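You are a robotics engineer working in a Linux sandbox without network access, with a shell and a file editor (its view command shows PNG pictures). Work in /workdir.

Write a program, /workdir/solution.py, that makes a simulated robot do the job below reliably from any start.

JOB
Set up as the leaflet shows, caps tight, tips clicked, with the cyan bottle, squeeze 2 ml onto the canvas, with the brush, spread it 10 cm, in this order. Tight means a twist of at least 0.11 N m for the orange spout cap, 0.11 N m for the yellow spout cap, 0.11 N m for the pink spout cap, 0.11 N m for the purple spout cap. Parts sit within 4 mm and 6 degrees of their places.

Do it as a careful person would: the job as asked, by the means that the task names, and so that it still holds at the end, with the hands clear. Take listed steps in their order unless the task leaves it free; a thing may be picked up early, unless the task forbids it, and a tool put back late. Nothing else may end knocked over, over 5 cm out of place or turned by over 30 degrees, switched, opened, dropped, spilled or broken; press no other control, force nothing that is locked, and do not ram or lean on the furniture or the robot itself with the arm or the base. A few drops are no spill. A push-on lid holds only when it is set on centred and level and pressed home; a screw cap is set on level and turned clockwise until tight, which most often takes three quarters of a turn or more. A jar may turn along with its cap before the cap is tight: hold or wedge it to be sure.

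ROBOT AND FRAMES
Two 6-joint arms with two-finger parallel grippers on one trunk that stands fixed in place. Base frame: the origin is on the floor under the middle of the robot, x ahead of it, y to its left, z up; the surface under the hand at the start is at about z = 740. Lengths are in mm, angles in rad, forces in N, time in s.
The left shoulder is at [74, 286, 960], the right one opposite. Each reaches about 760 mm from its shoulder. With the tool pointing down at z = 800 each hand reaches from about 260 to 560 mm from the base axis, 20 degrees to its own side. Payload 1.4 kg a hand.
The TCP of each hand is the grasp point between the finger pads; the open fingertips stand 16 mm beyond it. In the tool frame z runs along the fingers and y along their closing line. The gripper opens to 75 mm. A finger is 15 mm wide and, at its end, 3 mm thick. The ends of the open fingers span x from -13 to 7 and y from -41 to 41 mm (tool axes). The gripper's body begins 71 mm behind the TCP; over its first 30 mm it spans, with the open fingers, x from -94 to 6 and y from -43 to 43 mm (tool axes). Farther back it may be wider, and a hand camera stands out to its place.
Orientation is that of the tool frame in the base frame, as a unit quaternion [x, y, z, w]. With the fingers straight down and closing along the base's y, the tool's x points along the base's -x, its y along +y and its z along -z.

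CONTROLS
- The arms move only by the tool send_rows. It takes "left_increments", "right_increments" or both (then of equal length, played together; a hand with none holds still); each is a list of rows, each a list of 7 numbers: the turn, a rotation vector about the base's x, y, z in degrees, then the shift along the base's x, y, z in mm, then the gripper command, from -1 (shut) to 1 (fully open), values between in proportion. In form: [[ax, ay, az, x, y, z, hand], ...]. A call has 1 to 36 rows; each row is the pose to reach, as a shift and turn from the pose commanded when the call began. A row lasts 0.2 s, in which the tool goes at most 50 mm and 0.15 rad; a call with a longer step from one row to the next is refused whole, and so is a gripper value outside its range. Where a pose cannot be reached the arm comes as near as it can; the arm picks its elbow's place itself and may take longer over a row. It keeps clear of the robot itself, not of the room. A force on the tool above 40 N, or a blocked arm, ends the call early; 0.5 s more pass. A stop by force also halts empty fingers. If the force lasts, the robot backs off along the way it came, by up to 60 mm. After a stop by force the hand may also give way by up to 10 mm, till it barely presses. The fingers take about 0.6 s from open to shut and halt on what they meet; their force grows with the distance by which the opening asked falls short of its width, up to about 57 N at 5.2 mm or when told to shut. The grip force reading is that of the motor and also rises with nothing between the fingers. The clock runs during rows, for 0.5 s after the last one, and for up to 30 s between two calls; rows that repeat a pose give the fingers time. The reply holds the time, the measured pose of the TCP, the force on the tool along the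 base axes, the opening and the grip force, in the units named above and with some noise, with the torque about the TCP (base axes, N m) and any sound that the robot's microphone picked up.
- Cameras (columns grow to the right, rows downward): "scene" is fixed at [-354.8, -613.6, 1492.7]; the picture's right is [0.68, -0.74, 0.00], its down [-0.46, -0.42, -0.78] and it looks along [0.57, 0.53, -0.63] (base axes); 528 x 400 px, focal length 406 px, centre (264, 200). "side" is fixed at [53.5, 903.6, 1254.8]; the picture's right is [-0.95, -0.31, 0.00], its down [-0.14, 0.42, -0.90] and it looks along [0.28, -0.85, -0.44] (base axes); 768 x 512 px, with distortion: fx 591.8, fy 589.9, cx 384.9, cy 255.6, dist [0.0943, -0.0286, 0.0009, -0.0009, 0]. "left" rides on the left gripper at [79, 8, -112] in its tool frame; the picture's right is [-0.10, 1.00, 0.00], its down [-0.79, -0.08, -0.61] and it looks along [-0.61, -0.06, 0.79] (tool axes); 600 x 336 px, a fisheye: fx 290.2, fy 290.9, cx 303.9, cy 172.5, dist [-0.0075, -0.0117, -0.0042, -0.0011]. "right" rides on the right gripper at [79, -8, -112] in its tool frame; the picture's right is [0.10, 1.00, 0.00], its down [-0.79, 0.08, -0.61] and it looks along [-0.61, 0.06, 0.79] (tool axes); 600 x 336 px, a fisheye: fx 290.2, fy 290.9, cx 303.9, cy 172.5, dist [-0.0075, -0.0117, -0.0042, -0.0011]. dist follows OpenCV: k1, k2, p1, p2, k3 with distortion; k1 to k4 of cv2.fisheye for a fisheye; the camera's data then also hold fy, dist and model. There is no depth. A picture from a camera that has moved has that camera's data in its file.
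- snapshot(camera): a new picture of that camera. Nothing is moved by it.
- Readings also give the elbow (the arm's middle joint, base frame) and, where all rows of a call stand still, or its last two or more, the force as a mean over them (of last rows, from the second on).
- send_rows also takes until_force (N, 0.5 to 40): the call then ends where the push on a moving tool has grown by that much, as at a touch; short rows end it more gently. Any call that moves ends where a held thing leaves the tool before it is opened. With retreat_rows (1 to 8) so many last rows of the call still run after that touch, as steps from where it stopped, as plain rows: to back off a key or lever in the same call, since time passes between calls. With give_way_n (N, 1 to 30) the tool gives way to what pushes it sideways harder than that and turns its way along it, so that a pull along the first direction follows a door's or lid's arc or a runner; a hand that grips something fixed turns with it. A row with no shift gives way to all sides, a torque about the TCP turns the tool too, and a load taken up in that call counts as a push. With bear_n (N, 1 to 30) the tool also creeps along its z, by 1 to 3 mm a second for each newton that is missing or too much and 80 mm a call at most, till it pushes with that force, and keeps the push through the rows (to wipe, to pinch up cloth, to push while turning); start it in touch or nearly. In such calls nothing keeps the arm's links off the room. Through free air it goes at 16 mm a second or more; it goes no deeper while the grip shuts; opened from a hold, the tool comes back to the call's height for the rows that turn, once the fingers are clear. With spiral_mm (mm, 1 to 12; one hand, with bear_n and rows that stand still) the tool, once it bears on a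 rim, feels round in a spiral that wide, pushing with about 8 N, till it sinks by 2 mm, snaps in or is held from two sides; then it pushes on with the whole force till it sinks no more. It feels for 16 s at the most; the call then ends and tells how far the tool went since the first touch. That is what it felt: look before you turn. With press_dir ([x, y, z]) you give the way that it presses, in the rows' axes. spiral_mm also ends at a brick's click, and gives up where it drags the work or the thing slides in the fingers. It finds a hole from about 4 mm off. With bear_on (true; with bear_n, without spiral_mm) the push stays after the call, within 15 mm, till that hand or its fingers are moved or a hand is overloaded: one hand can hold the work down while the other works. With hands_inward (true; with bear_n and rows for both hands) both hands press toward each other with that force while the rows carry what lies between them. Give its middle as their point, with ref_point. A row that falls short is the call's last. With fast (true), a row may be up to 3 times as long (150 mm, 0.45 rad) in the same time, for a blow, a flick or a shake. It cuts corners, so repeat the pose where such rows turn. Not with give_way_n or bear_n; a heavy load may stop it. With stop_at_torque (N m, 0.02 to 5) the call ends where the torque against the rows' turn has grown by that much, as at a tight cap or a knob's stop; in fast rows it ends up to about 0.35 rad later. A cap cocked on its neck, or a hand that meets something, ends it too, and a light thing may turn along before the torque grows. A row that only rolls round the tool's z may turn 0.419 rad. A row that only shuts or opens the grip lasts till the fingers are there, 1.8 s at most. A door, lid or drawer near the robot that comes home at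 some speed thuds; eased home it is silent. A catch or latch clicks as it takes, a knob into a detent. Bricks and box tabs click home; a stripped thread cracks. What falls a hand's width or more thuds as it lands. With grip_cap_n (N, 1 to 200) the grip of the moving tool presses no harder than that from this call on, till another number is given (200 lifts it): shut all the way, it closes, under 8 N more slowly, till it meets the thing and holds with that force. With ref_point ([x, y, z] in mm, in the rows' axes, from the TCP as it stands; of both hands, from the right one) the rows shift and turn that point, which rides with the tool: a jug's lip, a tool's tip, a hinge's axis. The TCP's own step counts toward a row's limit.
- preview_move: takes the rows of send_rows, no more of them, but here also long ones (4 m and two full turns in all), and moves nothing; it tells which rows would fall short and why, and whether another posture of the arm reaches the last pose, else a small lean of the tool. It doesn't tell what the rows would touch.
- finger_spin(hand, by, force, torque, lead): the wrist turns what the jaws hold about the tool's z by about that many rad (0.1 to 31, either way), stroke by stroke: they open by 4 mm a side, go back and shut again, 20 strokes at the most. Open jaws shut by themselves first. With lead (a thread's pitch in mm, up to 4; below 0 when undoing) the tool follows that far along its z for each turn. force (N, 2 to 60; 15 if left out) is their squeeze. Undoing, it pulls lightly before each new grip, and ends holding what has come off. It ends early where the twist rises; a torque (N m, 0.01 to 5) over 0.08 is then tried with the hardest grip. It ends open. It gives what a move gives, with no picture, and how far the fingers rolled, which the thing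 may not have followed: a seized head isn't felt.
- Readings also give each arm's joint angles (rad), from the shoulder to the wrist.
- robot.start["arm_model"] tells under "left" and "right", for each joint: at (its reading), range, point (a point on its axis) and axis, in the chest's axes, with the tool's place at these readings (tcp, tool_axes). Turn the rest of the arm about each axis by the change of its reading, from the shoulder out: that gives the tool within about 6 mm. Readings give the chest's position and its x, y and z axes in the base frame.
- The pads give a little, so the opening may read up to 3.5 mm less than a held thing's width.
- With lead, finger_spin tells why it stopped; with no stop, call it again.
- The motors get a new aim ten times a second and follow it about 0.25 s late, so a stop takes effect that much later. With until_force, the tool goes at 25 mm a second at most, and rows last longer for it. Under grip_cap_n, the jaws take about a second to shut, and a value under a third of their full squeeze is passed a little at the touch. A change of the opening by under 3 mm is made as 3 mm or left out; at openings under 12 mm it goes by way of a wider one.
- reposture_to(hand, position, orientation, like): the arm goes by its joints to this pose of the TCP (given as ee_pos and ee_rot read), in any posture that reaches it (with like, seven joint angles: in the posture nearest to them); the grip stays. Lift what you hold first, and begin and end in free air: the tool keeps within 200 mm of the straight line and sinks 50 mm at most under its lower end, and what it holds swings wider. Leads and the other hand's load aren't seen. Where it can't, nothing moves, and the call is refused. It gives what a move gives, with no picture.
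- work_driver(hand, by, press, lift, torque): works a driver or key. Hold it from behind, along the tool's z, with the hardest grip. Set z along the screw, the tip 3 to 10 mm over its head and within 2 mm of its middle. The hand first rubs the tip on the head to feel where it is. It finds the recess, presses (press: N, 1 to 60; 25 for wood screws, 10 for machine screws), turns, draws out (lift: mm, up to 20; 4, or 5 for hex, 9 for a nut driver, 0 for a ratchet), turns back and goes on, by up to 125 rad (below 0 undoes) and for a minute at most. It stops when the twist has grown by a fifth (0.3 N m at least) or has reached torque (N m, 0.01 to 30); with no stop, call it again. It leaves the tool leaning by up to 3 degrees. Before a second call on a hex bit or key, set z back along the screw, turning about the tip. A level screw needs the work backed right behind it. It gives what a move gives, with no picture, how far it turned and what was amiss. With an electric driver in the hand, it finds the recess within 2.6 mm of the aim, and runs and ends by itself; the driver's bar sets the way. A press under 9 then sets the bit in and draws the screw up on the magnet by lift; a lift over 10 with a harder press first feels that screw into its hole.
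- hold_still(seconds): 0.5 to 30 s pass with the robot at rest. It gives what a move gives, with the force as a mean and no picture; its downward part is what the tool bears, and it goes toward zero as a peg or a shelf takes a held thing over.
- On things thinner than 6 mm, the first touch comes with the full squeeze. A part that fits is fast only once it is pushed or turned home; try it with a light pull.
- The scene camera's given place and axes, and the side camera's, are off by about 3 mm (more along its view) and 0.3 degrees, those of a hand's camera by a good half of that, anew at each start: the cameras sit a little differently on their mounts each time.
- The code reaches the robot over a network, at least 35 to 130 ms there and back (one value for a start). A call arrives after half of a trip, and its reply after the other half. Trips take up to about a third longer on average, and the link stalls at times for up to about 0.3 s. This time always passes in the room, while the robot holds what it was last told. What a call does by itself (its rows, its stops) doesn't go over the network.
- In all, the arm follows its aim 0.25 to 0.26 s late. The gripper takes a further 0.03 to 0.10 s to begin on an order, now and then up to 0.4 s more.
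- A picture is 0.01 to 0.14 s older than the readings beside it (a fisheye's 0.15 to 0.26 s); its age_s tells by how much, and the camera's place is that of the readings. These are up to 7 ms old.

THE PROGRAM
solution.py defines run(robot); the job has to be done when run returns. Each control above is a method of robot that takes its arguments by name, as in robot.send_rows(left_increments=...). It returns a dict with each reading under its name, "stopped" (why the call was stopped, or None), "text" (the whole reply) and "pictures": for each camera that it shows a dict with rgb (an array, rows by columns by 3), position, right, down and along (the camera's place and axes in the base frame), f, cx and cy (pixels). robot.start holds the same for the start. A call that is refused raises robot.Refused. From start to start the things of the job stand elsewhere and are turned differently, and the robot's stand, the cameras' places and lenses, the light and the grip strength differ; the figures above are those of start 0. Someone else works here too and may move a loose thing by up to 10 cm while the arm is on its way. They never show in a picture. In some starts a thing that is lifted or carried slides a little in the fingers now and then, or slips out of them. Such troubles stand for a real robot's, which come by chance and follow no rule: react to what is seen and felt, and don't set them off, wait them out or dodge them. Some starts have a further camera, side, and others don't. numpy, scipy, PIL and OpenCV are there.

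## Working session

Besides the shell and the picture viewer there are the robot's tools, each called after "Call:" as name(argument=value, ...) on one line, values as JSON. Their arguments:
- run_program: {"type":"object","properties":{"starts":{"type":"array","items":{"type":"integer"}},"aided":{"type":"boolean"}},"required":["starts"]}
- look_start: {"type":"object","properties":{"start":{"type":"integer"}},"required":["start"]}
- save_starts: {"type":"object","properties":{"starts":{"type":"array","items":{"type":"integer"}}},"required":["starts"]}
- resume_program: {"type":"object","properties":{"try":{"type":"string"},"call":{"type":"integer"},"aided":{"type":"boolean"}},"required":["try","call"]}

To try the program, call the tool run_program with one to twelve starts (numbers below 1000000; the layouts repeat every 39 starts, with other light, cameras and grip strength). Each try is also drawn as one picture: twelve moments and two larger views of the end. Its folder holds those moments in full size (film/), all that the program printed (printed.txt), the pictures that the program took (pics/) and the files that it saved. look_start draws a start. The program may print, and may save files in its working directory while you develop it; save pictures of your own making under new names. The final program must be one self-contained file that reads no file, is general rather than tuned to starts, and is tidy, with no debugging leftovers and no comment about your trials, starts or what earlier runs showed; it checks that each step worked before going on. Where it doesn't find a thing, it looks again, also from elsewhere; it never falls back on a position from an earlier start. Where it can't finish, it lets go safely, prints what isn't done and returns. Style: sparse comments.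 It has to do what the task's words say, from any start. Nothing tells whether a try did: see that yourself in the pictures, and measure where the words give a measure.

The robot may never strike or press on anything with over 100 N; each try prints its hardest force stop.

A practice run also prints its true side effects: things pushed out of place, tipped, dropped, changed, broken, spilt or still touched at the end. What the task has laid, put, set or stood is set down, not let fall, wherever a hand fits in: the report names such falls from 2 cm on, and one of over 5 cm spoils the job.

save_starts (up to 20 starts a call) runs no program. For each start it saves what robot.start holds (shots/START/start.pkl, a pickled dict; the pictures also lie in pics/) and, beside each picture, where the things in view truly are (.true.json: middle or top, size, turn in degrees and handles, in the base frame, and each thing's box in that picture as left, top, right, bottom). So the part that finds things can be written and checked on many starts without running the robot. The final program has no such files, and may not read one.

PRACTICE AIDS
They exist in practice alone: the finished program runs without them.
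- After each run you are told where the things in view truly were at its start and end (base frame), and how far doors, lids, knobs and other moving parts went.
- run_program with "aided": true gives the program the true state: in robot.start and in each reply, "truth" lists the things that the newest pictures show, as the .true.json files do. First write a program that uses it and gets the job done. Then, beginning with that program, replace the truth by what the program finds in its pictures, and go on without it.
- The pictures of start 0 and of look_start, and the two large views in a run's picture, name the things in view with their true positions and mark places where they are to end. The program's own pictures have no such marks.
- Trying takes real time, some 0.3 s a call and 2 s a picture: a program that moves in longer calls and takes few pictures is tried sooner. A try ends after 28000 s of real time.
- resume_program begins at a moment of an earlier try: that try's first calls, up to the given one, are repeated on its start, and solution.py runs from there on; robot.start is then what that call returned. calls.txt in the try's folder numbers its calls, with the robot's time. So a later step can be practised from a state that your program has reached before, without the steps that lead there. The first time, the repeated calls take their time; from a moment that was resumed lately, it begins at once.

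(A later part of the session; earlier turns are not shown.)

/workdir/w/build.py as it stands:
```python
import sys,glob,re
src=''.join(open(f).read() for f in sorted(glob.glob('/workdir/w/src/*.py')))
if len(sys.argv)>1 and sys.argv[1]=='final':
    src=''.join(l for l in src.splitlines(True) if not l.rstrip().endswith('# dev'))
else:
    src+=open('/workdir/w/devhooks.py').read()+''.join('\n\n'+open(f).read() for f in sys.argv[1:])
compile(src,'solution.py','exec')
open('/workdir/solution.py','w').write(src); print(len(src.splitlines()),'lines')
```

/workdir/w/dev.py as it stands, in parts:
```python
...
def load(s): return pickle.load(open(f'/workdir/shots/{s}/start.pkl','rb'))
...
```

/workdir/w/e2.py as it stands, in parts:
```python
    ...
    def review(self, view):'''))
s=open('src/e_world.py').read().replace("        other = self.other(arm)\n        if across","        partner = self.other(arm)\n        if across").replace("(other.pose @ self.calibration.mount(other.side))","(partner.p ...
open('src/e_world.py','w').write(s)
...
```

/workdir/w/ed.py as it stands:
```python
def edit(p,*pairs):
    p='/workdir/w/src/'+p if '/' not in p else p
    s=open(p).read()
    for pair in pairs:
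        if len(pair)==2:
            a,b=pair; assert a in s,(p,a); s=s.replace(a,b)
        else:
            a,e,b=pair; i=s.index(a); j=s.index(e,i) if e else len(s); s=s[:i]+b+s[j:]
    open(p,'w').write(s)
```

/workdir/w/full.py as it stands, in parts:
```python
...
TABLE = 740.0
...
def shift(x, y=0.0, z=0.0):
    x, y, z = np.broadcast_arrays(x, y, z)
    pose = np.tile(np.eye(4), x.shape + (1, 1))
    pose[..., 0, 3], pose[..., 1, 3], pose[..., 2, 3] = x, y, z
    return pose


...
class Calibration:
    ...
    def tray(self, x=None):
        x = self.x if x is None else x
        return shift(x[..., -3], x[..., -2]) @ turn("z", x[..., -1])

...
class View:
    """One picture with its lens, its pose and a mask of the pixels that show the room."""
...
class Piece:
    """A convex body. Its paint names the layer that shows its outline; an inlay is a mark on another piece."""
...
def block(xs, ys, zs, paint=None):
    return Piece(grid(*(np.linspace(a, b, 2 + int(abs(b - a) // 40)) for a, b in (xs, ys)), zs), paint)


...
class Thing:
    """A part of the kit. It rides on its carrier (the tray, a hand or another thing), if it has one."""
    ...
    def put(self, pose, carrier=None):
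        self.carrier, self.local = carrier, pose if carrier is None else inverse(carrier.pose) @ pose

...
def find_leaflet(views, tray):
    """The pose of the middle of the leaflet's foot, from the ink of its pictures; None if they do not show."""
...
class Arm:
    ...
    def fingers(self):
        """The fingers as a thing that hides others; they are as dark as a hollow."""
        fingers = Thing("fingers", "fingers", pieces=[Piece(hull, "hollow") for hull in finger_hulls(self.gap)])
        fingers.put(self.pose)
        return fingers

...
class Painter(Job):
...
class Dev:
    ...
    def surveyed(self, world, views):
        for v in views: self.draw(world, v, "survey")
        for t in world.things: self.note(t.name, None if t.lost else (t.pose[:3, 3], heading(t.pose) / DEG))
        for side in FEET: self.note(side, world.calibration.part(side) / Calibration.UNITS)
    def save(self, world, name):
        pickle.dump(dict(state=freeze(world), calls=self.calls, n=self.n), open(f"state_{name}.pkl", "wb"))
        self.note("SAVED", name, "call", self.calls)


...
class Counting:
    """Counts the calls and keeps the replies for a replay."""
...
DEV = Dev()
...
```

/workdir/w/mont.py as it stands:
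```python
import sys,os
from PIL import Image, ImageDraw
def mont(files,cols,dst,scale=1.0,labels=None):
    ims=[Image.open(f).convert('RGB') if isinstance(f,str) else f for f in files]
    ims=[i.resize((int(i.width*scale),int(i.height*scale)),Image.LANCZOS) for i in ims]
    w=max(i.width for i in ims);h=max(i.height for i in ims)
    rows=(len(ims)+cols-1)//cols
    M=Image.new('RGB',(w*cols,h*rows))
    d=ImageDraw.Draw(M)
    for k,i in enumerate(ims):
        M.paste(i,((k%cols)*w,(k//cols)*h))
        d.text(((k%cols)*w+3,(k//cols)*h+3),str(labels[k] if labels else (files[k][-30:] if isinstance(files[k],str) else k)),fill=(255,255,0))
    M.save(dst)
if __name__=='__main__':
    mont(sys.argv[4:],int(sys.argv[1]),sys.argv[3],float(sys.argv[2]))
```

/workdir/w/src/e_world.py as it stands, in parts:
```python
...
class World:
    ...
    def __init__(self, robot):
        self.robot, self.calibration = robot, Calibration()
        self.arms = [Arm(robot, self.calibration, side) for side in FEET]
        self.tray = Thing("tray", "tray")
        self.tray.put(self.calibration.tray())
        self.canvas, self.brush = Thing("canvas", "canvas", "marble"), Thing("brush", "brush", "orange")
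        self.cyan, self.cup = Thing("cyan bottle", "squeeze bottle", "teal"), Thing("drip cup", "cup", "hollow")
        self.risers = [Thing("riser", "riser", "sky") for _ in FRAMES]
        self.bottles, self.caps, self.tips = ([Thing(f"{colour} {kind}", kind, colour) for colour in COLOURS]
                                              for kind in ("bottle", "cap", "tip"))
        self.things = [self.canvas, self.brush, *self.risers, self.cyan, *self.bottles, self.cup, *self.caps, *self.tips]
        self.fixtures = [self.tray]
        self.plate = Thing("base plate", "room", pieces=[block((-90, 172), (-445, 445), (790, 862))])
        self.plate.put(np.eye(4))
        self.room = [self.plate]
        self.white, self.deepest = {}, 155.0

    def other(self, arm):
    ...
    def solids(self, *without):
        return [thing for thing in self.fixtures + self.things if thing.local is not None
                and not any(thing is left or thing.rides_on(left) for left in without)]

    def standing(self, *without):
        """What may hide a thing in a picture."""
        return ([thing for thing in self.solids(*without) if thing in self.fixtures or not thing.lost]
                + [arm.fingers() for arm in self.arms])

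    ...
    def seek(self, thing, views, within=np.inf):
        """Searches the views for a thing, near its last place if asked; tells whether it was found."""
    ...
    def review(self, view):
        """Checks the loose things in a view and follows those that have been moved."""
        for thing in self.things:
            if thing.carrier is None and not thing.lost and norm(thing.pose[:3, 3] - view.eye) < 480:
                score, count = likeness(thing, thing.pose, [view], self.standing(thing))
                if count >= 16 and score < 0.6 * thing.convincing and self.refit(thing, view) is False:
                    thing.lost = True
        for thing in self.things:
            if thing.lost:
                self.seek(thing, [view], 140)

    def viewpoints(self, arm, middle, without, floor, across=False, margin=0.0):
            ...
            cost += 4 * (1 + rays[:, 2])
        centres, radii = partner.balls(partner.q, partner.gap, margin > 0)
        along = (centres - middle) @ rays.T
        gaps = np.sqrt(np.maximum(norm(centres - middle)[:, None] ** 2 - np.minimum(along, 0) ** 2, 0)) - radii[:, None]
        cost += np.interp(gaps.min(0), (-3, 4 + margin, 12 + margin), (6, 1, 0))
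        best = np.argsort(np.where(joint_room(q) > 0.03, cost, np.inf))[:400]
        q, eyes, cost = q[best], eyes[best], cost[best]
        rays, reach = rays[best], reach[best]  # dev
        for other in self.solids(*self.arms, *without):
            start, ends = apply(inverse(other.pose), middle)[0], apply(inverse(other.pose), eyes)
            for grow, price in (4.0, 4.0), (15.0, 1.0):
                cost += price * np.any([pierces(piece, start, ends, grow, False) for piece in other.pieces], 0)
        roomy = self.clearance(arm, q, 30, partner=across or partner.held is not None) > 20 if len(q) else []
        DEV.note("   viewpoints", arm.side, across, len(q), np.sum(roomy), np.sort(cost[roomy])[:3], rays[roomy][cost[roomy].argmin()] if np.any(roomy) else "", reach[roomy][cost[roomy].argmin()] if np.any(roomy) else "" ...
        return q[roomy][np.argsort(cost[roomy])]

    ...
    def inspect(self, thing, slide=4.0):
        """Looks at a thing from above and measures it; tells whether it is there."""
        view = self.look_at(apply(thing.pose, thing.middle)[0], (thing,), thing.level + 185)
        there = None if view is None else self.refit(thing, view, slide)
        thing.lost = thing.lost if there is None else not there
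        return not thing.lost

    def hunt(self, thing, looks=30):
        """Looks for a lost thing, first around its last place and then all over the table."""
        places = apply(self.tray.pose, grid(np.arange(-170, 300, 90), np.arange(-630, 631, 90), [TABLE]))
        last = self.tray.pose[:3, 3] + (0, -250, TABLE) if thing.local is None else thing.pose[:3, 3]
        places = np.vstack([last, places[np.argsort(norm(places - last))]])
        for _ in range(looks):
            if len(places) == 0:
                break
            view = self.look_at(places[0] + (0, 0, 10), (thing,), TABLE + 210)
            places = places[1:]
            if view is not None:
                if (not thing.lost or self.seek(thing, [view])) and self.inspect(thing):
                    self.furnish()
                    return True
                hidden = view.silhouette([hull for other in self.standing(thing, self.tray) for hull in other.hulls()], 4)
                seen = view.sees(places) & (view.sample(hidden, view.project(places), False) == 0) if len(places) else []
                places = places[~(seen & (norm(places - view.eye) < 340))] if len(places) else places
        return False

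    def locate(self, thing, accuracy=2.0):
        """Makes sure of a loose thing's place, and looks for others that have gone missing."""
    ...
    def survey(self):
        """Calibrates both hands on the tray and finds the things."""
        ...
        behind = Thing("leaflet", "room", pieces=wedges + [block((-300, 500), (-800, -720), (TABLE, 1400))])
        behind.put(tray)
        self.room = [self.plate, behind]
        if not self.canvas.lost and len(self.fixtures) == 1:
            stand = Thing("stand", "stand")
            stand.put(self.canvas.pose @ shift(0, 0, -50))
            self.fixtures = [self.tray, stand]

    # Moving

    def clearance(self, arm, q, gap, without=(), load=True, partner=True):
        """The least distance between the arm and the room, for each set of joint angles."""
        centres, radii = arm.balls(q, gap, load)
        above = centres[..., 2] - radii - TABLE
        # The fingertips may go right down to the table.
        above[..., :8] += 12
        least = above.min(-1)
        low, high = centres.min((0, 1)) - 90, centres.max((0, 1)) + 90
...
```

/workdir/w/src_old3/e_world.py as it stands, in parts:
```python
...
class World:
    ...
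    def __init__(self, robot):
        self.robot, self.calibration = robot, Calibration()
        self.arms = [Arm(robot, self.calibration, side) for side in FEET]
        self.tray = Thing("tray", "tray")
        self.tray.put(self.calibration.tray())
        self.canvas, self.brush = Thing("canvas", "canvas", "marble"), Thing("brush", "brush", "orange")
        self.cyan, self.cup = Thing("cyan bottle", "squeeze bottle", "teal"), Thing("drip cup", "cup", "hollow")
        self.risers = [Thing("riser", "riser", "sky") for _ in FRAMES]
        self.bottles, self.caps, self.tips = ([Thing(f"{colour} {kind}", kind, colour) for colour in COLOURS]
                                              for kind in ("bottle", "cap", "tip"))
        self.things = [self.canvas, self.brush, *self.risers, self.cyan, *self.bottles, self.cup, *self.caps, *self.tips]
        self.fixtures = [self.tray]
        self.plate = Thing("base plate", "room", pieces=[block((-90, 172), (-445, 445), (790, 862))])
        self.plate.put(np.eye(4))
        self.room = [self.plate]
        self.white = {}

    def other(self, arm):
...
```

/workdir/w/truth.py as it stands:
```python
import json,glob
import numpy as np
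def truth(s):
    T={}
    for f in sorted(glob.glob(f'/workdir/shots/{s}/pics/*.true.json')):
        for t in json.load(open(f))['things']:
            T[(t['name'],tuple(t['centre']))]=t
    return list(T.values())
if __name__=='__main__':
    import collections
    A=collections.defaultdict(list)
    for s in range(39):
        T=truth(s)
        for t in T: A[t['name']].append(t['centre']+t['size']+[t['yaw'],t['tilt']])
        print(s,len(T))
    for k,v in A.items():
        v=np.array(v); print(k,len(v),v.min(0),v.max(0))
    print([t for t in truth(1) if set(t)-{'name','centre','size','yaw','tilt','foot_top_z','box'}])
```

```bash
cd /workdir/w; python - <<'E'
from ed import edit
edit('src/e_world.py',
("        self.white, self.deepest = {}, 155.0\n","        self.white = {}\n"),
("""        for thing in self.things:
            self.seek(thing, views)
        self.furnish()
        DEV.surveyed(self, views)  # dev
""","    # Moving\n",'''        self.furnish(find_leaflet(views + [View(self.robot.start["pictures"]["scene"])], self.tray.pose))
        for thing in self.things:
            self.seek(thing, views)
        self.locate(self.canvas, np.inf)
        stand = Thing("stand", "stand")
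        stand.put(self.canvas.pose @ shift(0, 0, -50))
        self.fixtures.append(stand)
        for thing in self.things:
            if thing.lost:
                self.hunt(thing, 12)
        DEV.surveyed(self, views)  # dev

    def furnish(self, foot):
        """Adds the side wall and the leaflet; an unseen leaflet is given all the room behind the rack."""
        half = 360 if foot is None else 235
        wedge = Piece([(x, y, z) for y in (-half, half) for x, z in ((-6, 0), (146, 268), (280, 0), (280, 268))])
        leaflet, wall = Thing("leaflet", "room", pieces=[wedge]), Thing("wall", "room", pieces=[block((-300, 500), (-800, -720), (TABLE, 1400))])
        leaflet.put(self.tray.pose @ shift(185, 0, TABLE) if foot is None else foot)
        wall.put(self.tray.pose)
        self.room += [leaflet, wall]

'''),
("""                if (not thing.lost or self.seek(thing, [view])) and self.inspect(thing):
                    self.furnish()
                    return True""","""                if (not thing.lost or self.seek(thing, [view])) and self.inspect(thing):
                    return True"""),
("""                + [arm.fingers() for arm in self.arms])""","""                + [self.plate] + [arm.fingers() for arm in self.arms])"""),
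("for other in self.solids(*self.arms, *without):\n            start","for other in self.solids(*self.arms, *without) + self.room[:2]:\n            start"),
)
E
cat > y6.py <<'E'
def run(robot):
    w = Painter(Counting(robot)); w.survey(); DEV.save(w, "survey")
    print("lost:", [t.name for t in w.things if t.lost], "calls", DEV.calls)
E
python build.py y6.py; sed -n '/def survey/,/def furnish/p' src/e_world.py | tail -18
```

```text
2308 lines
        for view in views:
            view.pose, view.doubt = self.calibration.expect(view.arm.side, view.q, view.drift)
            fit = fit_camera(view, self.tray.pose)
            if fit is not None and fit[3] > 0.55:
                view.pose = fit[0]
        self.furnish(find_leaflet(views + [View(self.robot.start["pictures"]["scene"])], self.tray.pose))
        for thing in self.things:
            self.seek(thing, views)
        self.locate(self.canvas, np.inf)
        stand = Thing("stand", "stand")
        stand.put(self.canvas.pose @ shift(0, 0, -50))
        self.fixtures.append(stand)
        for thing in self.things:
            if thing.lost:
                self.hunt(thing, 12)
        DEV.surveyed(self, views)  # dev

    def furnish(self, foot):
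```

Call:
run_program(starts=[28,29,30,31,32,33,34,37,38,35,18,22])

```text
start 28: the program ran to its end; ended at 48 s after 26 calls; force stops 0; side effects: none; picture: runs/026_start28/film.png
truly, at the start (base frame, mm): stool riser middle [333.0, 412.0, 770.0], turned -42.0 degrees; stool riser middle [450.0, 455.0, 770.0], turned -38.0 degrees; stool riser middle [449.0, 370.0, 770.0], turned -14.0 degrees; stool riser middle [338.0, 243.0, 770.0], turned -168.0 degrees; canvas middle [560.0, 435.0, 799.0], turned -90.0 degrees; short orange bottle middle [607.0, -258.0, 795.0], turned -43.0 degrees; short yellow bottle middle [710.0, -367.0, 795.0], turned -133.0 degrees; short pink bottle middle [324.0, -197.0, 795.0], turned 13.0 degrees; short purple bottle middle [504.0, -366.0, 795.0], turned 179.0 degrees; small drip cup middle [354.0, -323.0, 770.0], turned 110.0 degrees; orange spout cap middle [558.0, -441.0, 760.0], turned 2.0 degrees; orange spout tip middle [317.0, -77.0, 749.0], turned 51.0 degrees; yellow spout cap middle [495.0, -181.0, 760.0], turned -146.0 degrees; yellow spout tip middle [655.0, -155.0, 749.0], turned 118.0 degrees; pink spout cap middle [419.0, -194.0, 760.0], turned 63.0 degrees; pink spout tip middle [694.0, -50.0, 749.0], turned -89.0 degrees
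truly, at the end (base frame, mm): stool riser middle [333.0, 412.0, 770.0], turned -42.0 degrees; stool riser middle [450.0, 455.0, 770.0], turned -38.0 degrees; stool riser middle [449.0, 370.0, 770.0], turned -14.0 degrees; stool riser middle [338.0, 243.0, 770.0], turned -168.0 degrees; canvas middle [560.0, 435.0, 799.0], turned -90.0 degrees; short orange bottle middle [607.0, -258.0, 795.0], turned -43.0 degrees; short yellow bottle middle [710.0, -367.0, 795.0], turned -133.0 degrees; short pink bottle middle [324.0, -197.0, 795.0], turned 13.0 degrees; short purple bottle middle [504.0, -366.0, 795.0], turned 179.0 degrees; small drip cup middle [354.0, -323.0, 770.0], turned 110.0 degrees; orange spout cap middle [558.0, -441.0, 760.0], turned 2.0 degrees; orange spout tip middle [317.0, -77.0, 749.0], turned 51.0 degrees; yellow spout cap middle [495.0, -181.0, 760.0], turned -146.0 degrees; yellow spout tip middle [655.0, -155.0, 749.0], turned 118.0 degrees; pink spout cap middle [419.0, -194.0, 760.0], turned 63.0 degrees; pink spout tip middle [694.0, -50.0, 749.0], turned -89.0 degrees
lost: [] calls 26

start 29: the program ran to its end; ended at 47 s after 26 calls; force stops 0; side effects: none; picture: runs/026_start29/film.png
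truly, at the start (base frame, mm): stool riser middle [393.0, 280.0, 770.0], turned 123.0 degrees; stool riser middle [442.0, 401.0, 770.0], turned 6.0 degrees; stool riser middle [393.0, 479.0, 770.0], turned -173.0 degrees; stool riser middle [323.0, 235.0, 770.0], turned -89.0 degrees; canvas middle [560.0, 385.0, 799.0], turned -90.0 degrees; short orange bottle middle [388.0, -436.0, 795.0], turned 180.0 degrees; short yellow bottle middle [597.0, -282.0, 795.0], turned 119.0 degrees; short pink bottle middle [377.0, -191.0, 795.0], turned -65.0 degrees; short purple bottle middle [677.0, -331.0, 795.0], turned 70.0 degrees; small drip cup middle [539.0, -381.0, 770.0], turned -170.0 degrees; orange spout cap middle [575.0, -177.0, 760.0], turned -30.0 degrees; orange spout tip middle [517.0, -190.0, 749.0], turned -48.0 degrees; yellow spout cap middle [449.0, -200.0, 760.0], turned -174.0 degrees; yellow spout tip middle [384.0, -293.0, 749.0], turned 114.0 degrees; pink spout cap middle [747.0, -362.0, 760.0], turned -76.0 degrees; pink spout tip middle [527.0, -451.0, 749.0], turned -16.0 degrees
truly, at the end (base frame, mm): stool riser middle [393.0, 280.0, 770.0], turned 123.0 degrees; stool riser middle [442.0, 401.0, 770.0], turned 6.0 degrees; stool riser middle [393.0, 479.0, 770.0], turned -173.0 degrees; stool riser middle [323.0, 235.0, 770.0], turned -89.0 degrees; canvas middle [560.0, 385.0, 799.0], turned -90.0 degrees; short orange bottle middle [388.0, -436.0, 795.0], turned 180.0 degrees; short yellow bottle middle [597.0, -282.0, 795.0], turned 119.0 degrees; short pink bottle middle [377.0, -191.0, 795.0], turned -65.0 degrees; short purple bottle middle [677.0, -331.0, 795.0], turned 70.0 degrees; small drip cup middle [539.0, -381.0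, 770.0], turned -170.0 degrees; orange spout cap middle [575.0, -177.0, 760.0], turned -30.0 degrees; orange spout tip middle [517.0, -190.0, 749.0], turned -48.0 degrees; yellow spout cap middle [449.0, -200.0, 760.0], turned -174.0 degrees; yellow spout tip middle [384.0, -293.0, 749.0], turned 114.0 degrees; pink spout cap middle [747.0, -362.0, 760.0], turned -76.0 degrees; pink spout tip middle [527.0, -451.0, 749.0], turned -16.0 degrees
lost: [] calls 26

start 30: the program ran to its end; ended at 49 s after 26 calls; force stops 0; side effects: none; picture: runs/026_start30/film.png
truly, at the start (base frame, mm): stool riser middle [497.0, 312.0, 770.0], turned -93.0 degrees; stool riser middle [452.0, 443.0, 770.0], turned -20.0 degrees; stool riser middle [487.0, 234.0, 770.0], turned -120.0 degrees; stool riser middle [405.0, 287.0, 770.0], turned 7.0 degrees; canvas middle [610.0, 335.0, 799.0], turned -90.0 degrees; short orange bottle middle [471.0, -391.0, 795.0], turned 18.0 degrees; short yellow bottle middle [508.0, -229.0, 795.0], turned -90.0 degrees; short pink bottle middle [394.0, -330.0, 795.0], turned 175.0 degrees; short purple bottle middle [728.0, -401.0, 795.0], turned -52.0 degrees; small drip cup middle [640.0, -435.0, 770.0], turned 39.0 degrees; orange spout cap middle [458.0, -322.0, 760.0], turned 1.0 degrees; orange spout tip middle [431.0, -275.0, 749.0], turned -117.0 degrees; yellow spout cap middle [611.0, -344.0, 760.0], turned -159.0 degrees; yellow spout tip middle [389.0, -380.0, 749.0], turned -148.0 degrees; pink spout cap middle [667.0, -313.0, 760.0], turned 3.0 degrees; pink spout tip middle [428.0, -447.0, 749.0], turned -37.0 degrees
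truly, at the end (base frame, mm): stool riser middle [497.0, 312.0, 770.0], turned -93.0 degrees; stool riser middle [452.0, 443.0, 770.0], turned -20.0 degrees; stool riser middle [487.0, 234.0, 770.0], turned -120.0 degrees; stool riser middle [405.0, 287.0, 770.0], turned 7.0 degrees; canvas middle [610.0, 335.0, 799.0], turned -90.0 degrees; short orange bottle middle [471.0, -391.0, 795.0], turned 18.0 degrees; short yellow bottle middle [508.0, -229.0, 795.0], turned -90.0 degrees; short pink bottle middle [394.0, -330.0, 795.0], turned 175.0 degrees; short purple bottle middle [728.0, -401.0, 795.0], turned -52.0 degrees; small drip cup middle [640.0, -435.0, 770.0], turned 39.0 degrees; orange spout cap middle [458.0, -322.0, 760.0], turned 1.0 degrees; orange spout tip middle [431.0, -275.0, 749.0], turned -117.0 degrees; yellow spout cap middle [611.0, -344.0, 760.0], turned -159.0 degrees; yellow spout tip middle [389.0, -380.0, 749.0], turned -148.0 degrees; pink spout cap middle [667.0, -313.0, 760.0], turned 3.0 degrees; pink spout tip middle [428.0, -447.0, 749.0], turned -37.0 degrees
lost: [] calls 26

start 31: the program ran to its end; ended at 49 s after 26 calls; force stops 0; side effects: none; picture: runs/026_start31/film.png
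truly, at the start (base frame, mm): stool riser middle [431.0, 306.0, 770.0], turned 95.0 degrees; stool riser middle [390.0, 537.0, 770.0], turned 80.0 degrees; stool riser middle [374.0, 410.0, 770.0], turned 16.0 degrees; stool riser middle [348.0, 248.0, 770.0], turned 66.0 degrees; canvas middle [560.0, 385.0, 799.0], turned -90.0 degrees; short orange bottle middle [444.0, -482.0, 795.0], turned 128.0 degrees; short yellow bottle middle [681.0, -371.0, 795.0], turned 15.0 degrees; short pink bottle middle [486.0, -409.0, 795.0], turned -85.0 degrees; short purple bottle middle [407.0, -352.0, 795.0], turned -69.0 degrees; small drip cup middle [713.0, -251.0, 770.0], turned 141.0 degrees; orange spout cap middle [613.0, -274.0, 760.0], turned -76.0 degrees; orange spout tip middle [419.0, -272.0, 749.0], turned 126.0 degrees; yellow spout cap middle [293.0, -279.0, 760.0], turned 27.0 degrees; yellow spout tip middle [472.0, -267.0, 749.0], turned -126.0 degrees; pink spout cap middle [365.0, -249.0, 760.0], turned -88.0 degrees; pink spout tip middle [711.0, -115.0, 749.0], turned 62.0 degrees
truly, at the end (base frame, mm): stool riser middle [431.0, 306.0, 770.0], turned 95.0 degrees; stool riser middle [390.0, 537.0, 770.0], turned 80.0 degrees; stool riser middle [374.0, 410.0, 770.0], turned 16.0 degrees; stool riser middle [348.0, 248.0, 770.0], turned 66.0 degrees; canvas middle [560.0, 385.0, 799.0], turned -90.0 degrees; short orange bottle middle [444.0, -482.0, 795.0], turned 128.0 degrees; short yellow bottle middle [681.0, -371.0, 795.0], turned 15.0 degrees; short pink bottle middle [486.0, -409.0, 795.0], turned -85.0 degrees; short purple bottle middle [407.0, -352.0, 795.0], turned -69.0 degrees; small drip cup middle [713.0, -251.0, 770.0],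 turned 141.0 degrees; orange spout cap middle [613.0, -274.0, 760.0], turned -76.0 degrees; orange spout tip middle [419.0, -272.0, 749.0], turned 126.0 degrees; yellow spout cap middle [293.0, -279.0, 760.0], turned 27.0 degrees; yellow spout tip middle [472.0, -267.0, 749.0], turned -126.0 degrees; pink spout cap middle [365.0, -249.0, 760.0], turned -88.0 degrees; pink spout tip middle [711.0, -115.0, 749.0], turned 62.0 degrees
lost: [] calls 26

start 32: the program ran to its end; ended at 49 s after 26 calls; force stops 0; side effects: none; picture: runs/026_start32/film.png
truly, at the start (base frame, mm): stool riser middle [453.0, 477.0, 770.0], turned -95.0 degrees; stool riser middle [468.0, 292.0, 770.0], turned -117.0 degrees; stool riser middle [462.0, 396.0, 770.0], turned 143.0 degrees; stool riser middle [380.0, 270.0, 770.0], turned 169.0 degrees; canvas middle [610.0, 385.0, 799.0], turned -90.0 degrees; short orange bottle middle [555.0, -466.0, 795.0], turned 178.0 degrees; short yellow bottle middle [450.0, -271.0, 795.0], turned -58.0 degrees; short pink bottle middle [424.0, -370.0, 795.0], turned -2.0 degrees; short purple bottle middle [482.0, -476.0, 795.0], turned 145.0 degrees; small drip cup middle [353.0, -361.0, 770.0], turned -52.0 degrees; orange spout cap middle [605.0, -260.0, 760.0], turned 35.0 degrees; orange spout tip middle [364.0, -147.0, 749.0], turned 134.0 degrees; yellow spout cap middle [385.0, -239.0, 760.0], turned -176.0 degrees; yellow spout tip middle [402.0, -110.0, 749.0], turned 146.0 degrees; pink spout cap middle [516.0, -253.0, 760.0], turned 12.0 degrees; purple spout cap middle [535.0, -188.0, 760.0], turned 119.0 degrees
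truly, at the end (base frame, mm): stool riser middle [453.0, 477.0, 770.0], turned -95.0 degrees; stool riser middle [468.0, 292.0, 770.0], turned -117.0 degrees; stool riser middle [462.0, 396.0, 770.0], turned 143.0 degrees; stool riser middle [380.0, 270.0, 770.0], turned 169.0 degrees; canvas middle [610.0, 385.0, 799.0], turned -90.0 degrees; short orange bottle middle [555.0, -466.0, 795.0], turned 178.0 degrees; short yellow bottle middle [450.0, -271.0, 795.0], turned -58.0 degrees; short pink bottle middle [424.0, -370.0, 795.0], turned -2.0 degrees; short purple bottle middle [482.0, -476.0, 795.0], turned 145.0 degrees; small drip cup middle [353.0, -361.0, 770.0], turned -52.0 degrees; orange spout cap middle [605.0, -260.0, 760.0], turned 35.0 degrees; orange spout tip middle [364.0, -147.0, 749.0], turned 134.0 degrees; yellow spout cap middle [385.0, -239.0, 760.0], turned -176.0 degrees; yellow spout tip middle [402.0, -110.0, 749.0], turned 146.0 degrees; pink spout cap middle [516.0, -253.0, 760.0], turned 12.0 degrees; pink spout tip middle [730.0, -182.0, 749.0], turned 104.0 degrees
lost: [] calls 26

start 33: the program ran to its end; ended at 50 s after 26 calls; force stops 0; side effects: none; picture: runs/026_start33/film.png
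truly, at the start (base frame, mm): stool riser middle [354.0, 394.0, 770.0], turned 168.0 degrees; stool riser middle [313.0, 479.0, 770.0], turned 84.0 degrees; stool riser middle [266.0, 393.0, 770.0], turned -96.0 degrees; stool riser middle [255.0, 220.0, 770.0], turned -20.0 degrees; canvas middle [460.0, 335.0, 799.0], turned -90.0 degrees; short orange bottle middle [348.0, -460.0, 795.0], turned -35.0 degrees; short yellow bottle middle [458.0, -308.0, 795.0], turned 111.0 degrees; short pink bottle middle [243.0, -515.0, 795.0], turned 22.0 degrees; short purple bottle middle [286.0, -238.0, 795.0], turned 91.0 degrees; small drip cup middle [506.0, -494.0, 770.0], turned 77.0 degrees; orange spout cap middle [570.0, -375.0, 760.0], turned -116.0 degrees; orange spout tip middle [376.0, -307.0, 749.0], turned 61.0 degrees; yellow spout cap middle [431.0, -454.0, 760.0], turned -78.0 degrees; yellow spout tip middle [520.0, -234.0, 749.0], turned 48.0 degrees; pink spout cap middle [366.0, -244.0, 760.0], turned -85.0 degrees; pink spout tip middle [419.0, -247.0, 749.0], turned -60.0 degrees
truly, at the end (base frame, mm): stool riser middle [354.0, 394.0, 770.0], turned 168.0 degrees; stool riser middle [313.0, 479.0, 770.0], turned 84.0 degrees; stool riser middle [266.0, 393.0, 770.0], turned -96.0 degrees; stool riser middle [255.0, 220.0, 770.0], turned -20.0 degrees; canvas middle [460.0, 335.0, 799.0], turned -90.0 degrees; short orange bottle middle [348.0, -460.0, 795.0], turned -35.0 degrees; short yellow bottle middle [458.0, -308.0, 795.0], turned 111.0 degrees; short pink bottle middle [243.0, -515.0, 795.0], turned 22.0 degrees; short purple bottle middle [286.0, -238.0, 795.0], turned 91.0 degrees; small drip cup middle [506.0, -494.0, 770.0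], turned 77.0 degrees; orange spout cap middle [570.0, -375.0, 760.0], turned -116.0 degrees; orange spout tip middle [376.0, -307.0, 749.0], turned 61.0 degrees; yellow spout cap middle [431.0, -454.0, 760.0], turned -78.0 degrees; yellow spout tip middle [520.0, -234.0, 749.0], turned 48.0 degrees; pink spout cap middle [366.0, -244.0, 760.0], turned -85.0 degrees; pink spout tip middle [419.0, -247.0, 749.0], turned -60.0 degrees
lost: [] calls 26

start 34: the program ran to its end; ended at 87 s after 33 calls; force stops 0; side effects: none; picture: runs/026_start34/film.png
truly, at the start (base frame, mm): stool riser middle [447.0, 297.0, 770.0], turned -156.0 degrees; stool riser middle [339.0, 330.0, 770.0], turned -113.0 degrees; stool riser middle [356.0, 494.0, 770.0], turned -55.0 degrees; stool riser middle [333.0, 209.0, 770.0], turned -169.0 degrees; canvas middle [560.0, 385.0, 799.0], turned -90.0 degrees; short orange bottle middle [381.0, -198.0, 795.0], turned -19.0 degrees; short yellow bottle middle [462.0, -188.0, 795.0], turned 77.0 degrees; short pink bottle middle [470.0, -260.0, 795.0], turned -4.0 degrees; short purple bottle middle [471.0, -502.0, 795.0], turned -10.0 degrees; small drip cup middle [379.0, -295.0, 770.0], turned -161.0 degrees; orange spout cap middle [591.0, -459.0, 760.0], turned 37.0 degrees; orange spout tip middle [519.0, -161.0, 749.0], turned 31.0 degrees; yellow spout cap middle [306.0, -235.0, 760.0], turned 180.0 degrees; yellow spout tip middle [526.0, -261.0, 749.0], turned 117.0 degrees; pink spout cap middle [463.0, -324.0, 760.0], turned -65.0 degrees; pink spout tip middle [377.0, -378.0, 749.0], turned -167.0 degrees
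truly, at the end (base frame, mm): stool riser middle [447.0, 297.0, 770.0], turned -156.0 degrees; stool riser middle [339.0, 330.0, 770.0], turned -113.0 degrees; stool riser middle [356.0, 494.0, 770.0], turned -55.0 degrees; stool riser middle [333.0, 209.0, 770.0], turned -169.0 degrees; canvas middle [560.0, 385.0, 799.0], turned -90.0 degrees; short orange bottle middle [381.0, -198.0, 795.0], turned -19.0 degrees; short yellow bottle middle [462.0, -188.0, 795.0], turned 77.0 degrees; short pink bottle middle [470.0, -260.0, 795.0], turned -4.0 degrees; short purple bottle middle [471.0, -502.0, 795.0], turned -10.0 degrees; small drip cup middle [379.0, -295.0, 770.0], turned -161.0 degrees; orange spout cap middle [591.0, -459.0, 760.0], turned 37.0 degrees; orange spout tip middle [519.0, -161.0, 749.0], turned 31.0 degrees; yellow spout cap middle [306.0, -235.0, 760.0], turned 180.0 degrees; yellow spout tip middle [526.0, -261.0, 749.0], turned 117.0 degrees; pink spout cap middle [463.0, -324.0, 760.0], turned -65.0 degrees; pink spout tip middle [377.0, -378.0, 749.0], turned -167.0 degrees
lost: [] calls 33

start 37: the program ran to its end; ended at 88 s after 33 calls; force stops 0; side effects: none; picture: runs/026_start37/film.png
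truly, at the start (base frame, mm): stool riser middle [485.0, 347.0, 770.0], turned -130.0 degrees; stool riser middle [370.0, 285.0, 770.0], turned 171.0 degrees; stool riser middle [392.0, 463.0, 770.0], turned -175.0 degrees; stool riser middle [498.0, 467.0, 770.0], turned -105.0 degrees; canvas middle [610.0, 435.0, 799.0], turned -90.0 degrees; short orange bottle middle [394.0, -329.0, 795.0], turned 86.0 degrees; short yellow bottle middle [670.0, -333.0, 795.0], turned -177.0 degrees; short pink bottle middle [465.0, -140.0, 795.0], turned 157.0 degrees; short purple bottle middle [550.0, -167.0, 795.0], turned 72.0 degrees; small drip cup middle [623.0, -248.0, 770.0], turned 124.0 degrees; orange spout cap middle [380.0, -162.0, 760.0], turned 120.0 degrees; orange spout tip middle [365.0, -58.0, 749.0], turned -44.0 degrees; yellow spout cap middle [452.0, -429.0, 760.0], turned 144.0 degrees; yellow spout tip middle [386.0, -393.0, 749.0], turned -138.0 degrees; pink spout cap middle [394.0, -258.0, 760.0], turned -41.0 degrees; pink spout tip middle [584.0, -307.0, 749.0], turned -100.0 degrees
truly, at the end (base frame, mm): stool riser middle [485.0, 347.0, 770.0], turned -130.0 degrees; stool riser middle [370.0, 285.0, 770.0], turned 171.0 degrees; stool riser middle [392.0, 463.0, 770.0], turned -175.0 degrees; stool riser middle [498.0, 467.0, 770.0], turned -105.0 degrees; canvas middle [610.0, 435.0, 799.0], turned -90.0 degrees; short orange bottle middle [394.0, -329.0, 795.0], turned 86.0 degrees; short yellow bottle middle [670.0, -333.0, 795.0], turned -177.0 degrees; short pink bottle middle [465.0, -140.0, 795.0], turned 157.0 degrees; short purple bottle middle [550.0, -167.0, 795.0], turned 72.0 degrees; small drip cup middle [623.0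, -248.0, 770.0], turned 124.0 degrees; orange spout cap middle [380.0, -162.0, 760.0], turned 120.0 degrees; orange spout tip middle [365.0, -58.0, 749.0], turned -44.0 degrees; yellow spout cap middle [452.0, -429.0, 760.0], turned 144.0 degrees; yellow spout tip middle [386.0, -393.0, 749.0], turned -138.0 degrees; pink spout cap middle [394.0, -258.0, 760.0], turned -41.0 degrees; pink spout tip middle [584.0, -307.0, 749.0], turned -100.0 degrees
lost: [] calls 33

start 38: the program ran to its end; ended at 50 s after 26 calls; force stops 0; side effects: none; picture: runs/026_start38/film.png
truly, at the start (base frame, mm): stool riser middle [394.0, 385.0, 770.0], turned 40.0 degrees; stool riser middle [386.0, 260.0, 770.0], turned -175.0 degrees; stool riser middle [388.0, 487.0, 770.0], turned 15.0 degrees; stool riser middle [467.0, 382.0, 770.0], turned 91.0 degrees; canvas middle [610.0, 435.0, 799.0], turned -90.0 degrees; short orange bottle middle [558.0, -129.0, 795.0], turned 17.0 degrees; short yellow bottle middle [748.0, -184.0, 795.0], turned -108.0 degrees; short pink bottle middle [391.0, -286.0, 795.0], turned -116.0 degrees; short purple bottle middle [450.0, -430.0, 795.0], turned -173.0 degrees; small drip cup middle [375.0, -367.0, 770.0], turned -59.0 degrees; orange spout cap middle [399.0, -96.0, 760.0], turned -2.0 degrees; orange spout tip middle [501.0, -145.0, 749.0], turned -140.0 degrees; yellow spout cap middle [466.0, -205.0, 760.0], turned -144.0 degrees; yellow spout tip middle [675.0, -396.0, 749.0], turned 106.0 degrees; pink spout cap middle [665.0, -229.0, 760.0], turned -46.0 degrees; pink spout tip middle [455.0, -129.0, 749.0], turned -26.0 degrees
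truly, at the end (base frame, mm): stool riser middle [394.0, 385.0, 770.0], turned 40.0 degrees; stool riser middle [386.0, 260.0, 770.0], turned -175.0 degrees; stool riser middle [388.0, 487.0, 770.0], turned 15.0 degrees; stool riser middle [467.0, 382.0, 770.0], turned 91.0 degrees; canvas middle [610.0, 435.0, 799.0], turned -90.0 degrees; short orange bottle middle [558.0, -129.0, 795.0], turned 17.0 degrees; short yellow bottle middle [748.0, -184.0, 795.0], turned -108.0 degrees; short pink bottle middle [391.0, -286.0, 795.0], turned -116.0 degrees; short purple bottle middle [450.0, -430.0, 795.0], turned -173.0 degrees; small drip cup middle [375.0, -367.0, 770.0], turned -59.0 degrees; orange spout cap middle [399.0, -96.0, 760.0], turned -2.0 degrees; orange spout tip middle [501.0, -145.0, 749.0], turned -140.0 degrees; yellow spout cap middle [466.0, -205.0, 760.0], turned -144.0 degrees; yellow spout tip middle [675.0, -396.0, 749.0], turned 106.0 degrees; pink spout cap middle [665.0, -229.0, 760.0], turned -46.0 degrees; pink spout tip middle [455.0, -129.0, 749.0], turned -26.0 degrees
lost: [] calls 26

start 35: the program ran to its end; ended at 92 s after 35 calls; force stops 0; side effects: none; picture: runs/026_start35/film.png
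truly, at the start (base frame, mm): stool riser middle [278.0, 384.0, 770.0], turned 44.0 degrees; stool riser middle [397.0, 296.0, 770.0], turned -9.0 degrees; stool riser middle [358.0, 202.0, 770.0], turned 92.0 degrees; stool riser middle [313.0, 309.0, 770.0], turned 96.0 degrees; canvas middle [510.0, 285.0, 799.0], turned -90.0 degrees; short orange bottle middle [444.0, -427.0, 795.0], turned -81.0 degrees; short yellow bottle middle [399.0, -285.0, 795.0], turned 57.0 degrees; short pink bottle middle [376.0, -392.0, 795.0], turned -179.0 degrees; short purple bottle middle [256.0, -344.0, 795.0], turned -156.0 degrees; small drip cup middle [481.0, -577.0, 770.0], turned -72.0 degrees; orange spout cap middle [244.0, -281.0, 760.0], turned -85.0 degrees; orange spout tip middle [310.0, -415.0, 749.0], turned -113.0 degrees; yellow spout cap middle [491.0, -296.0, 760.0], turned 56.0 degrees; yellow spout tip middle [318.0, -276.0, 749.0], turned 136.0 degrees; pink spout cap middle [399.0, -502.0, 760.0], turned 11.0 degrees; pink spout tip middle [644.0, -326.0, 749.0], turned -89.0 degrees
truly, at the end (base frame, mm): stool riser middle [278.0, 384.0, 770.0], turned 44.0 degrees; stool riser middle [397.0, 296.0, 770.0], turned -9.0 degrees; stool riser middle [358.0, 202.0, 770.0], turned 92.0 degrees; stool riser middle [313.0, 309.0, 770.0], turned 96.0 degrees; canvas middle [510.0, 285.0, 799.0], turned -90.0 degrees; short orange bottle middle [444.0, -427.0, 795.0], turned -81.0 degrees; short yellow bottle middle [399.0, -285.0, 795.0], turned 57.0 degrees; short pink bottle middle [376.0, -392.0, 795.0], turned -179.0 degrees; short purple bottle middle [256.0, -344.0, 795.0], turned -156.0 degrees; small drip cup middle [481.0, -577.0, 770.0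], turned -72.0 degrees; orange spout cap middle [244.0, -281.0, 760.0], turned -85.0 degrees; orange spout tip middle [310.0, -415.0, 749.0], turned -113.0 degrees; yellow spout cap middle [491.0, -296.0, 760.0], turned 56.0 degrees; yellow spout tip middle [318.0, -276.0, 749.0], turned 136.0 degrees; pink spout cap middle [399.0, -502.0, 760.0], turned 11.0 degrees; pink spout tip middle [644.0, -326.0, 749.0], turned -89.0 degrees
lost: [] calls 35

start 18: the program ran to its end; ended at 99 s after 44 calls; force stops 0; side effects: none; picture: runs/026_start18/film.png
truly, at the start (base frame, mm): stool riser middle [338.0, 253.0, 770.0], turned 61.0 degrees; stool riser middle [253.0, 421.0, 770.0], turned 133.0 degrees; stool riser middle [243.0, 292.0, 770.0], turned -57.0 degrees; stool riser middle [321.0, 330.0, 770.0], turned 10.0 degrees; canvas middle [460.0, 335.0, 799.0], turned -90.0 degrees; short orange bottle middle [511.0, -495.0, 795.0], turned 8.0 degrees; short yellow bottle middle [245.0, -194.0, 795.0], turned -111.0 degrees; short pink bottle middle [229.0, -478.0, 795.0], turned 146.0 degrees; short purple bottle middle [465.0, -231.0, 795.0], turned -153.0 degrees; small drip cup middle [317.0, -356.0, 770.0], turned -158.0 degrees; orange spout cap middle [572.0, -405.0, 760.0], turned 54.0 degrees; orange spout tip middle [534.0, -273.0, 749.0], turned 2.0 degrees; yellow spout cap middle [236.0, -281.0, 760.0], turned 164.0 degrees; yellow spout tip middle [575.0, -90.0, 749.0], turned 105.0 degrees; pink spout cap middle [395.0, -238.0, 760.0], turned 86.0 degrees; pink spout tip middle [475.0, -409.0, 749.0], turned 113.0 degrees
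truly, at the end (base frame, mm): stool riser middle [338.0, 253.0, 770.0], turned 61.0 degrees; stool riser middle [253.0, 421.0, 770.0], turned 133.0 degrees; stool riser middle [243.0, 292.0, 770.0], turned -57.0 degrees; stool riser middle [321.0, 330.0, 770.0], turned 10.0 degrees; canvas middle [460.0, 335.0, 799.0], turned -90.0 degrees; short orange bottle middle [511.0, -495.0, 795.0], turned 8.0 degrees; short yellow bottle middle [245.0, -194.0, 795.0], turned -111.0 degrees; short pink bottle middle [229.0, -478.0, 795.0], turned 146.0 degrees; short purple bottle middle [465.0, -231.0, 795.0], turned -153.0 degrees; small drip cup middle [317.0, -356.0, 770.0], turned -158.0 degrees; orange spout cap middle [572.0, -405.0, 760.0], turned 54.0 degrees; orange spout tip middle [534.0, -273.0, 749.0], turned 2.0 degrees; yellow spout cap middle [236.0, -281.0, 760.0], turned 164.0 degrees; yellow spout tip middle [575.0, -90.0, 749.0], turned 105.0 degrees; pink spout cap middle [395.0, -238.0, 760.0], turned 86.0 degrees; pink spout tip middle [475.0, -409.0, 749.0], turned 113.0 degrees
lost: [] calls 44

start 22: the program ran to its end; ended at 115 s after 49 calls; force stops 0; side effects: none; picture: runs/026_start22/film.png
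truly, at the start (base frame, mm): stool riser middle [279.0, 304.0, 770.0], turned -178.0 degrees; stool riser middle [263.0, 471.0, 770.0], turned -74.0 degrees; stool riser middle [239.0, 229.0, 770.0], turned -153.0 degrees; stool riser middle [348.0, 394.0, 770.0], turned -144.0 degrees; canvas middle [460.0, 385.0, 799.0], turned -90.0 degrees; short orange bottle middle [227.0, -448.0, 795.0], turned 11.0 degrees; short yellow bottle middle [247.0, -234.0, 795.0], turned -153.0 degrees; short pink bottle middle [321.0, -198.0, 795.0], turned -170.0 degrees; short purple bottle middle [337.0, -356.0, 795.0], turned -99.0 degrees; small drip cup middle [453.0, -391.0, 770.0], turned 66.0 degrees; orange spout cap middle [581.0, -202.0, 760.0], turned 23.0 degrees; orange spout tip middle [187.0, -12.0, 749.0], turned -165.0 degrees; yellow spout cap middle [463.0, -279.0, 760.0], turned 146.0 degrees; yellow spout tip middle [375.0, -225.0, 749.0], turned -65.0 degrees; pink spout cap middle [337.0, -438.0, 760.0], turned 87.0 degrees; pink spout tip middle [489.0, -198.0, 749.0], turned 161.0 degrees
truly, at the end (base frame, mm): stool riser middle [279.0, 304.0, 770.0], turned -178.0 degrees; stool riser middle [263.0, 471.0, 770.0], turned -74.0 degrees; stool riser middle [239.0, 229.0, 770.0], turned -153.0 degrees; stool riser middle [348.0, 394.0, 770.0], turned -144.0 degrees; canvas middle [460.0, 385.0, 799.0], turned -90.0 degrees; short orange bottle middle [227.0, -448.0, 795.0], turned 11.0 degrees; short yellow bottle middle [247.0, -234.0, 795.0], turned -153.0 degrees; short pink bottle middle [321.0, -198.0, 795.0], turned -170.0 degrees; short purple bottle middle [337.0, -356.0, 795.0], turned -99.0 degrees; small drip cup middle [453.0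, -391.0, 770.0], turned 66.0 degrees; orange spout cap middle [581.0, -202.0, 760.0], turned 23.0 degrees; orange spout tip middle [187.0, -12.0, 749.0], turned -165.0 degrees; yellow spout cap middle [463.0, -279.0, 760.0], turned 146.0 degrees; yellow spout tip middle [375.0, -225.0, 749.0], turned -65.0 degrees; pink spout cap middle [337.0, -438.0, 760.0], turned 87.0 degrees; pink spout tip middle [489.0, -198.0, 749.0], turned 161.0 degrees
lost: ['purple cap'] calls 49
```

```bash
cd /workdir/w; grep -h "leaflet" ../runs/026_*/log.txt | sed 's/.*leaflet//' | tr '\n' ' '; python - <<'E'
from dev import *
S=load(22); ims=[]
for c in ('scene','side'):
    if c in S['pictures']:
        v=View(S['pictures'][c]); k=2 if c=='scene' else 1.4; ims.append(Image.fromarray(v.rgb).resize((int(v.rgb.shape[1]*k),int(v.rgb.shape[0]*k)),Image.BICUBIC))
W=Image.new('RGB',(sum(i.width for i in ims),max(i.height for i in ims))); x=0
for i in ims: W.paste(i,(x,0)); x+=i.width
W.save('/tmp/a.png')
E
```

```text
 [ 263. -107.   -8.] 0.77  [267. -70.   6.] 0.74  [ 247. -130.   -2.] 0.66  [237.  94.  -3.] 0.68  [ 264. -103.   -1.] 0.64  [234.  83.   5.] 0.78  [246.  83. -12.] 0.65  [224. 107. -10.] 0.75  [293.  -7.   3.] 0.68  [250.   0.  -5.] 0.61  [252. -70.  10.] 0.65  [273.  27. -10.] 0.75 
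```

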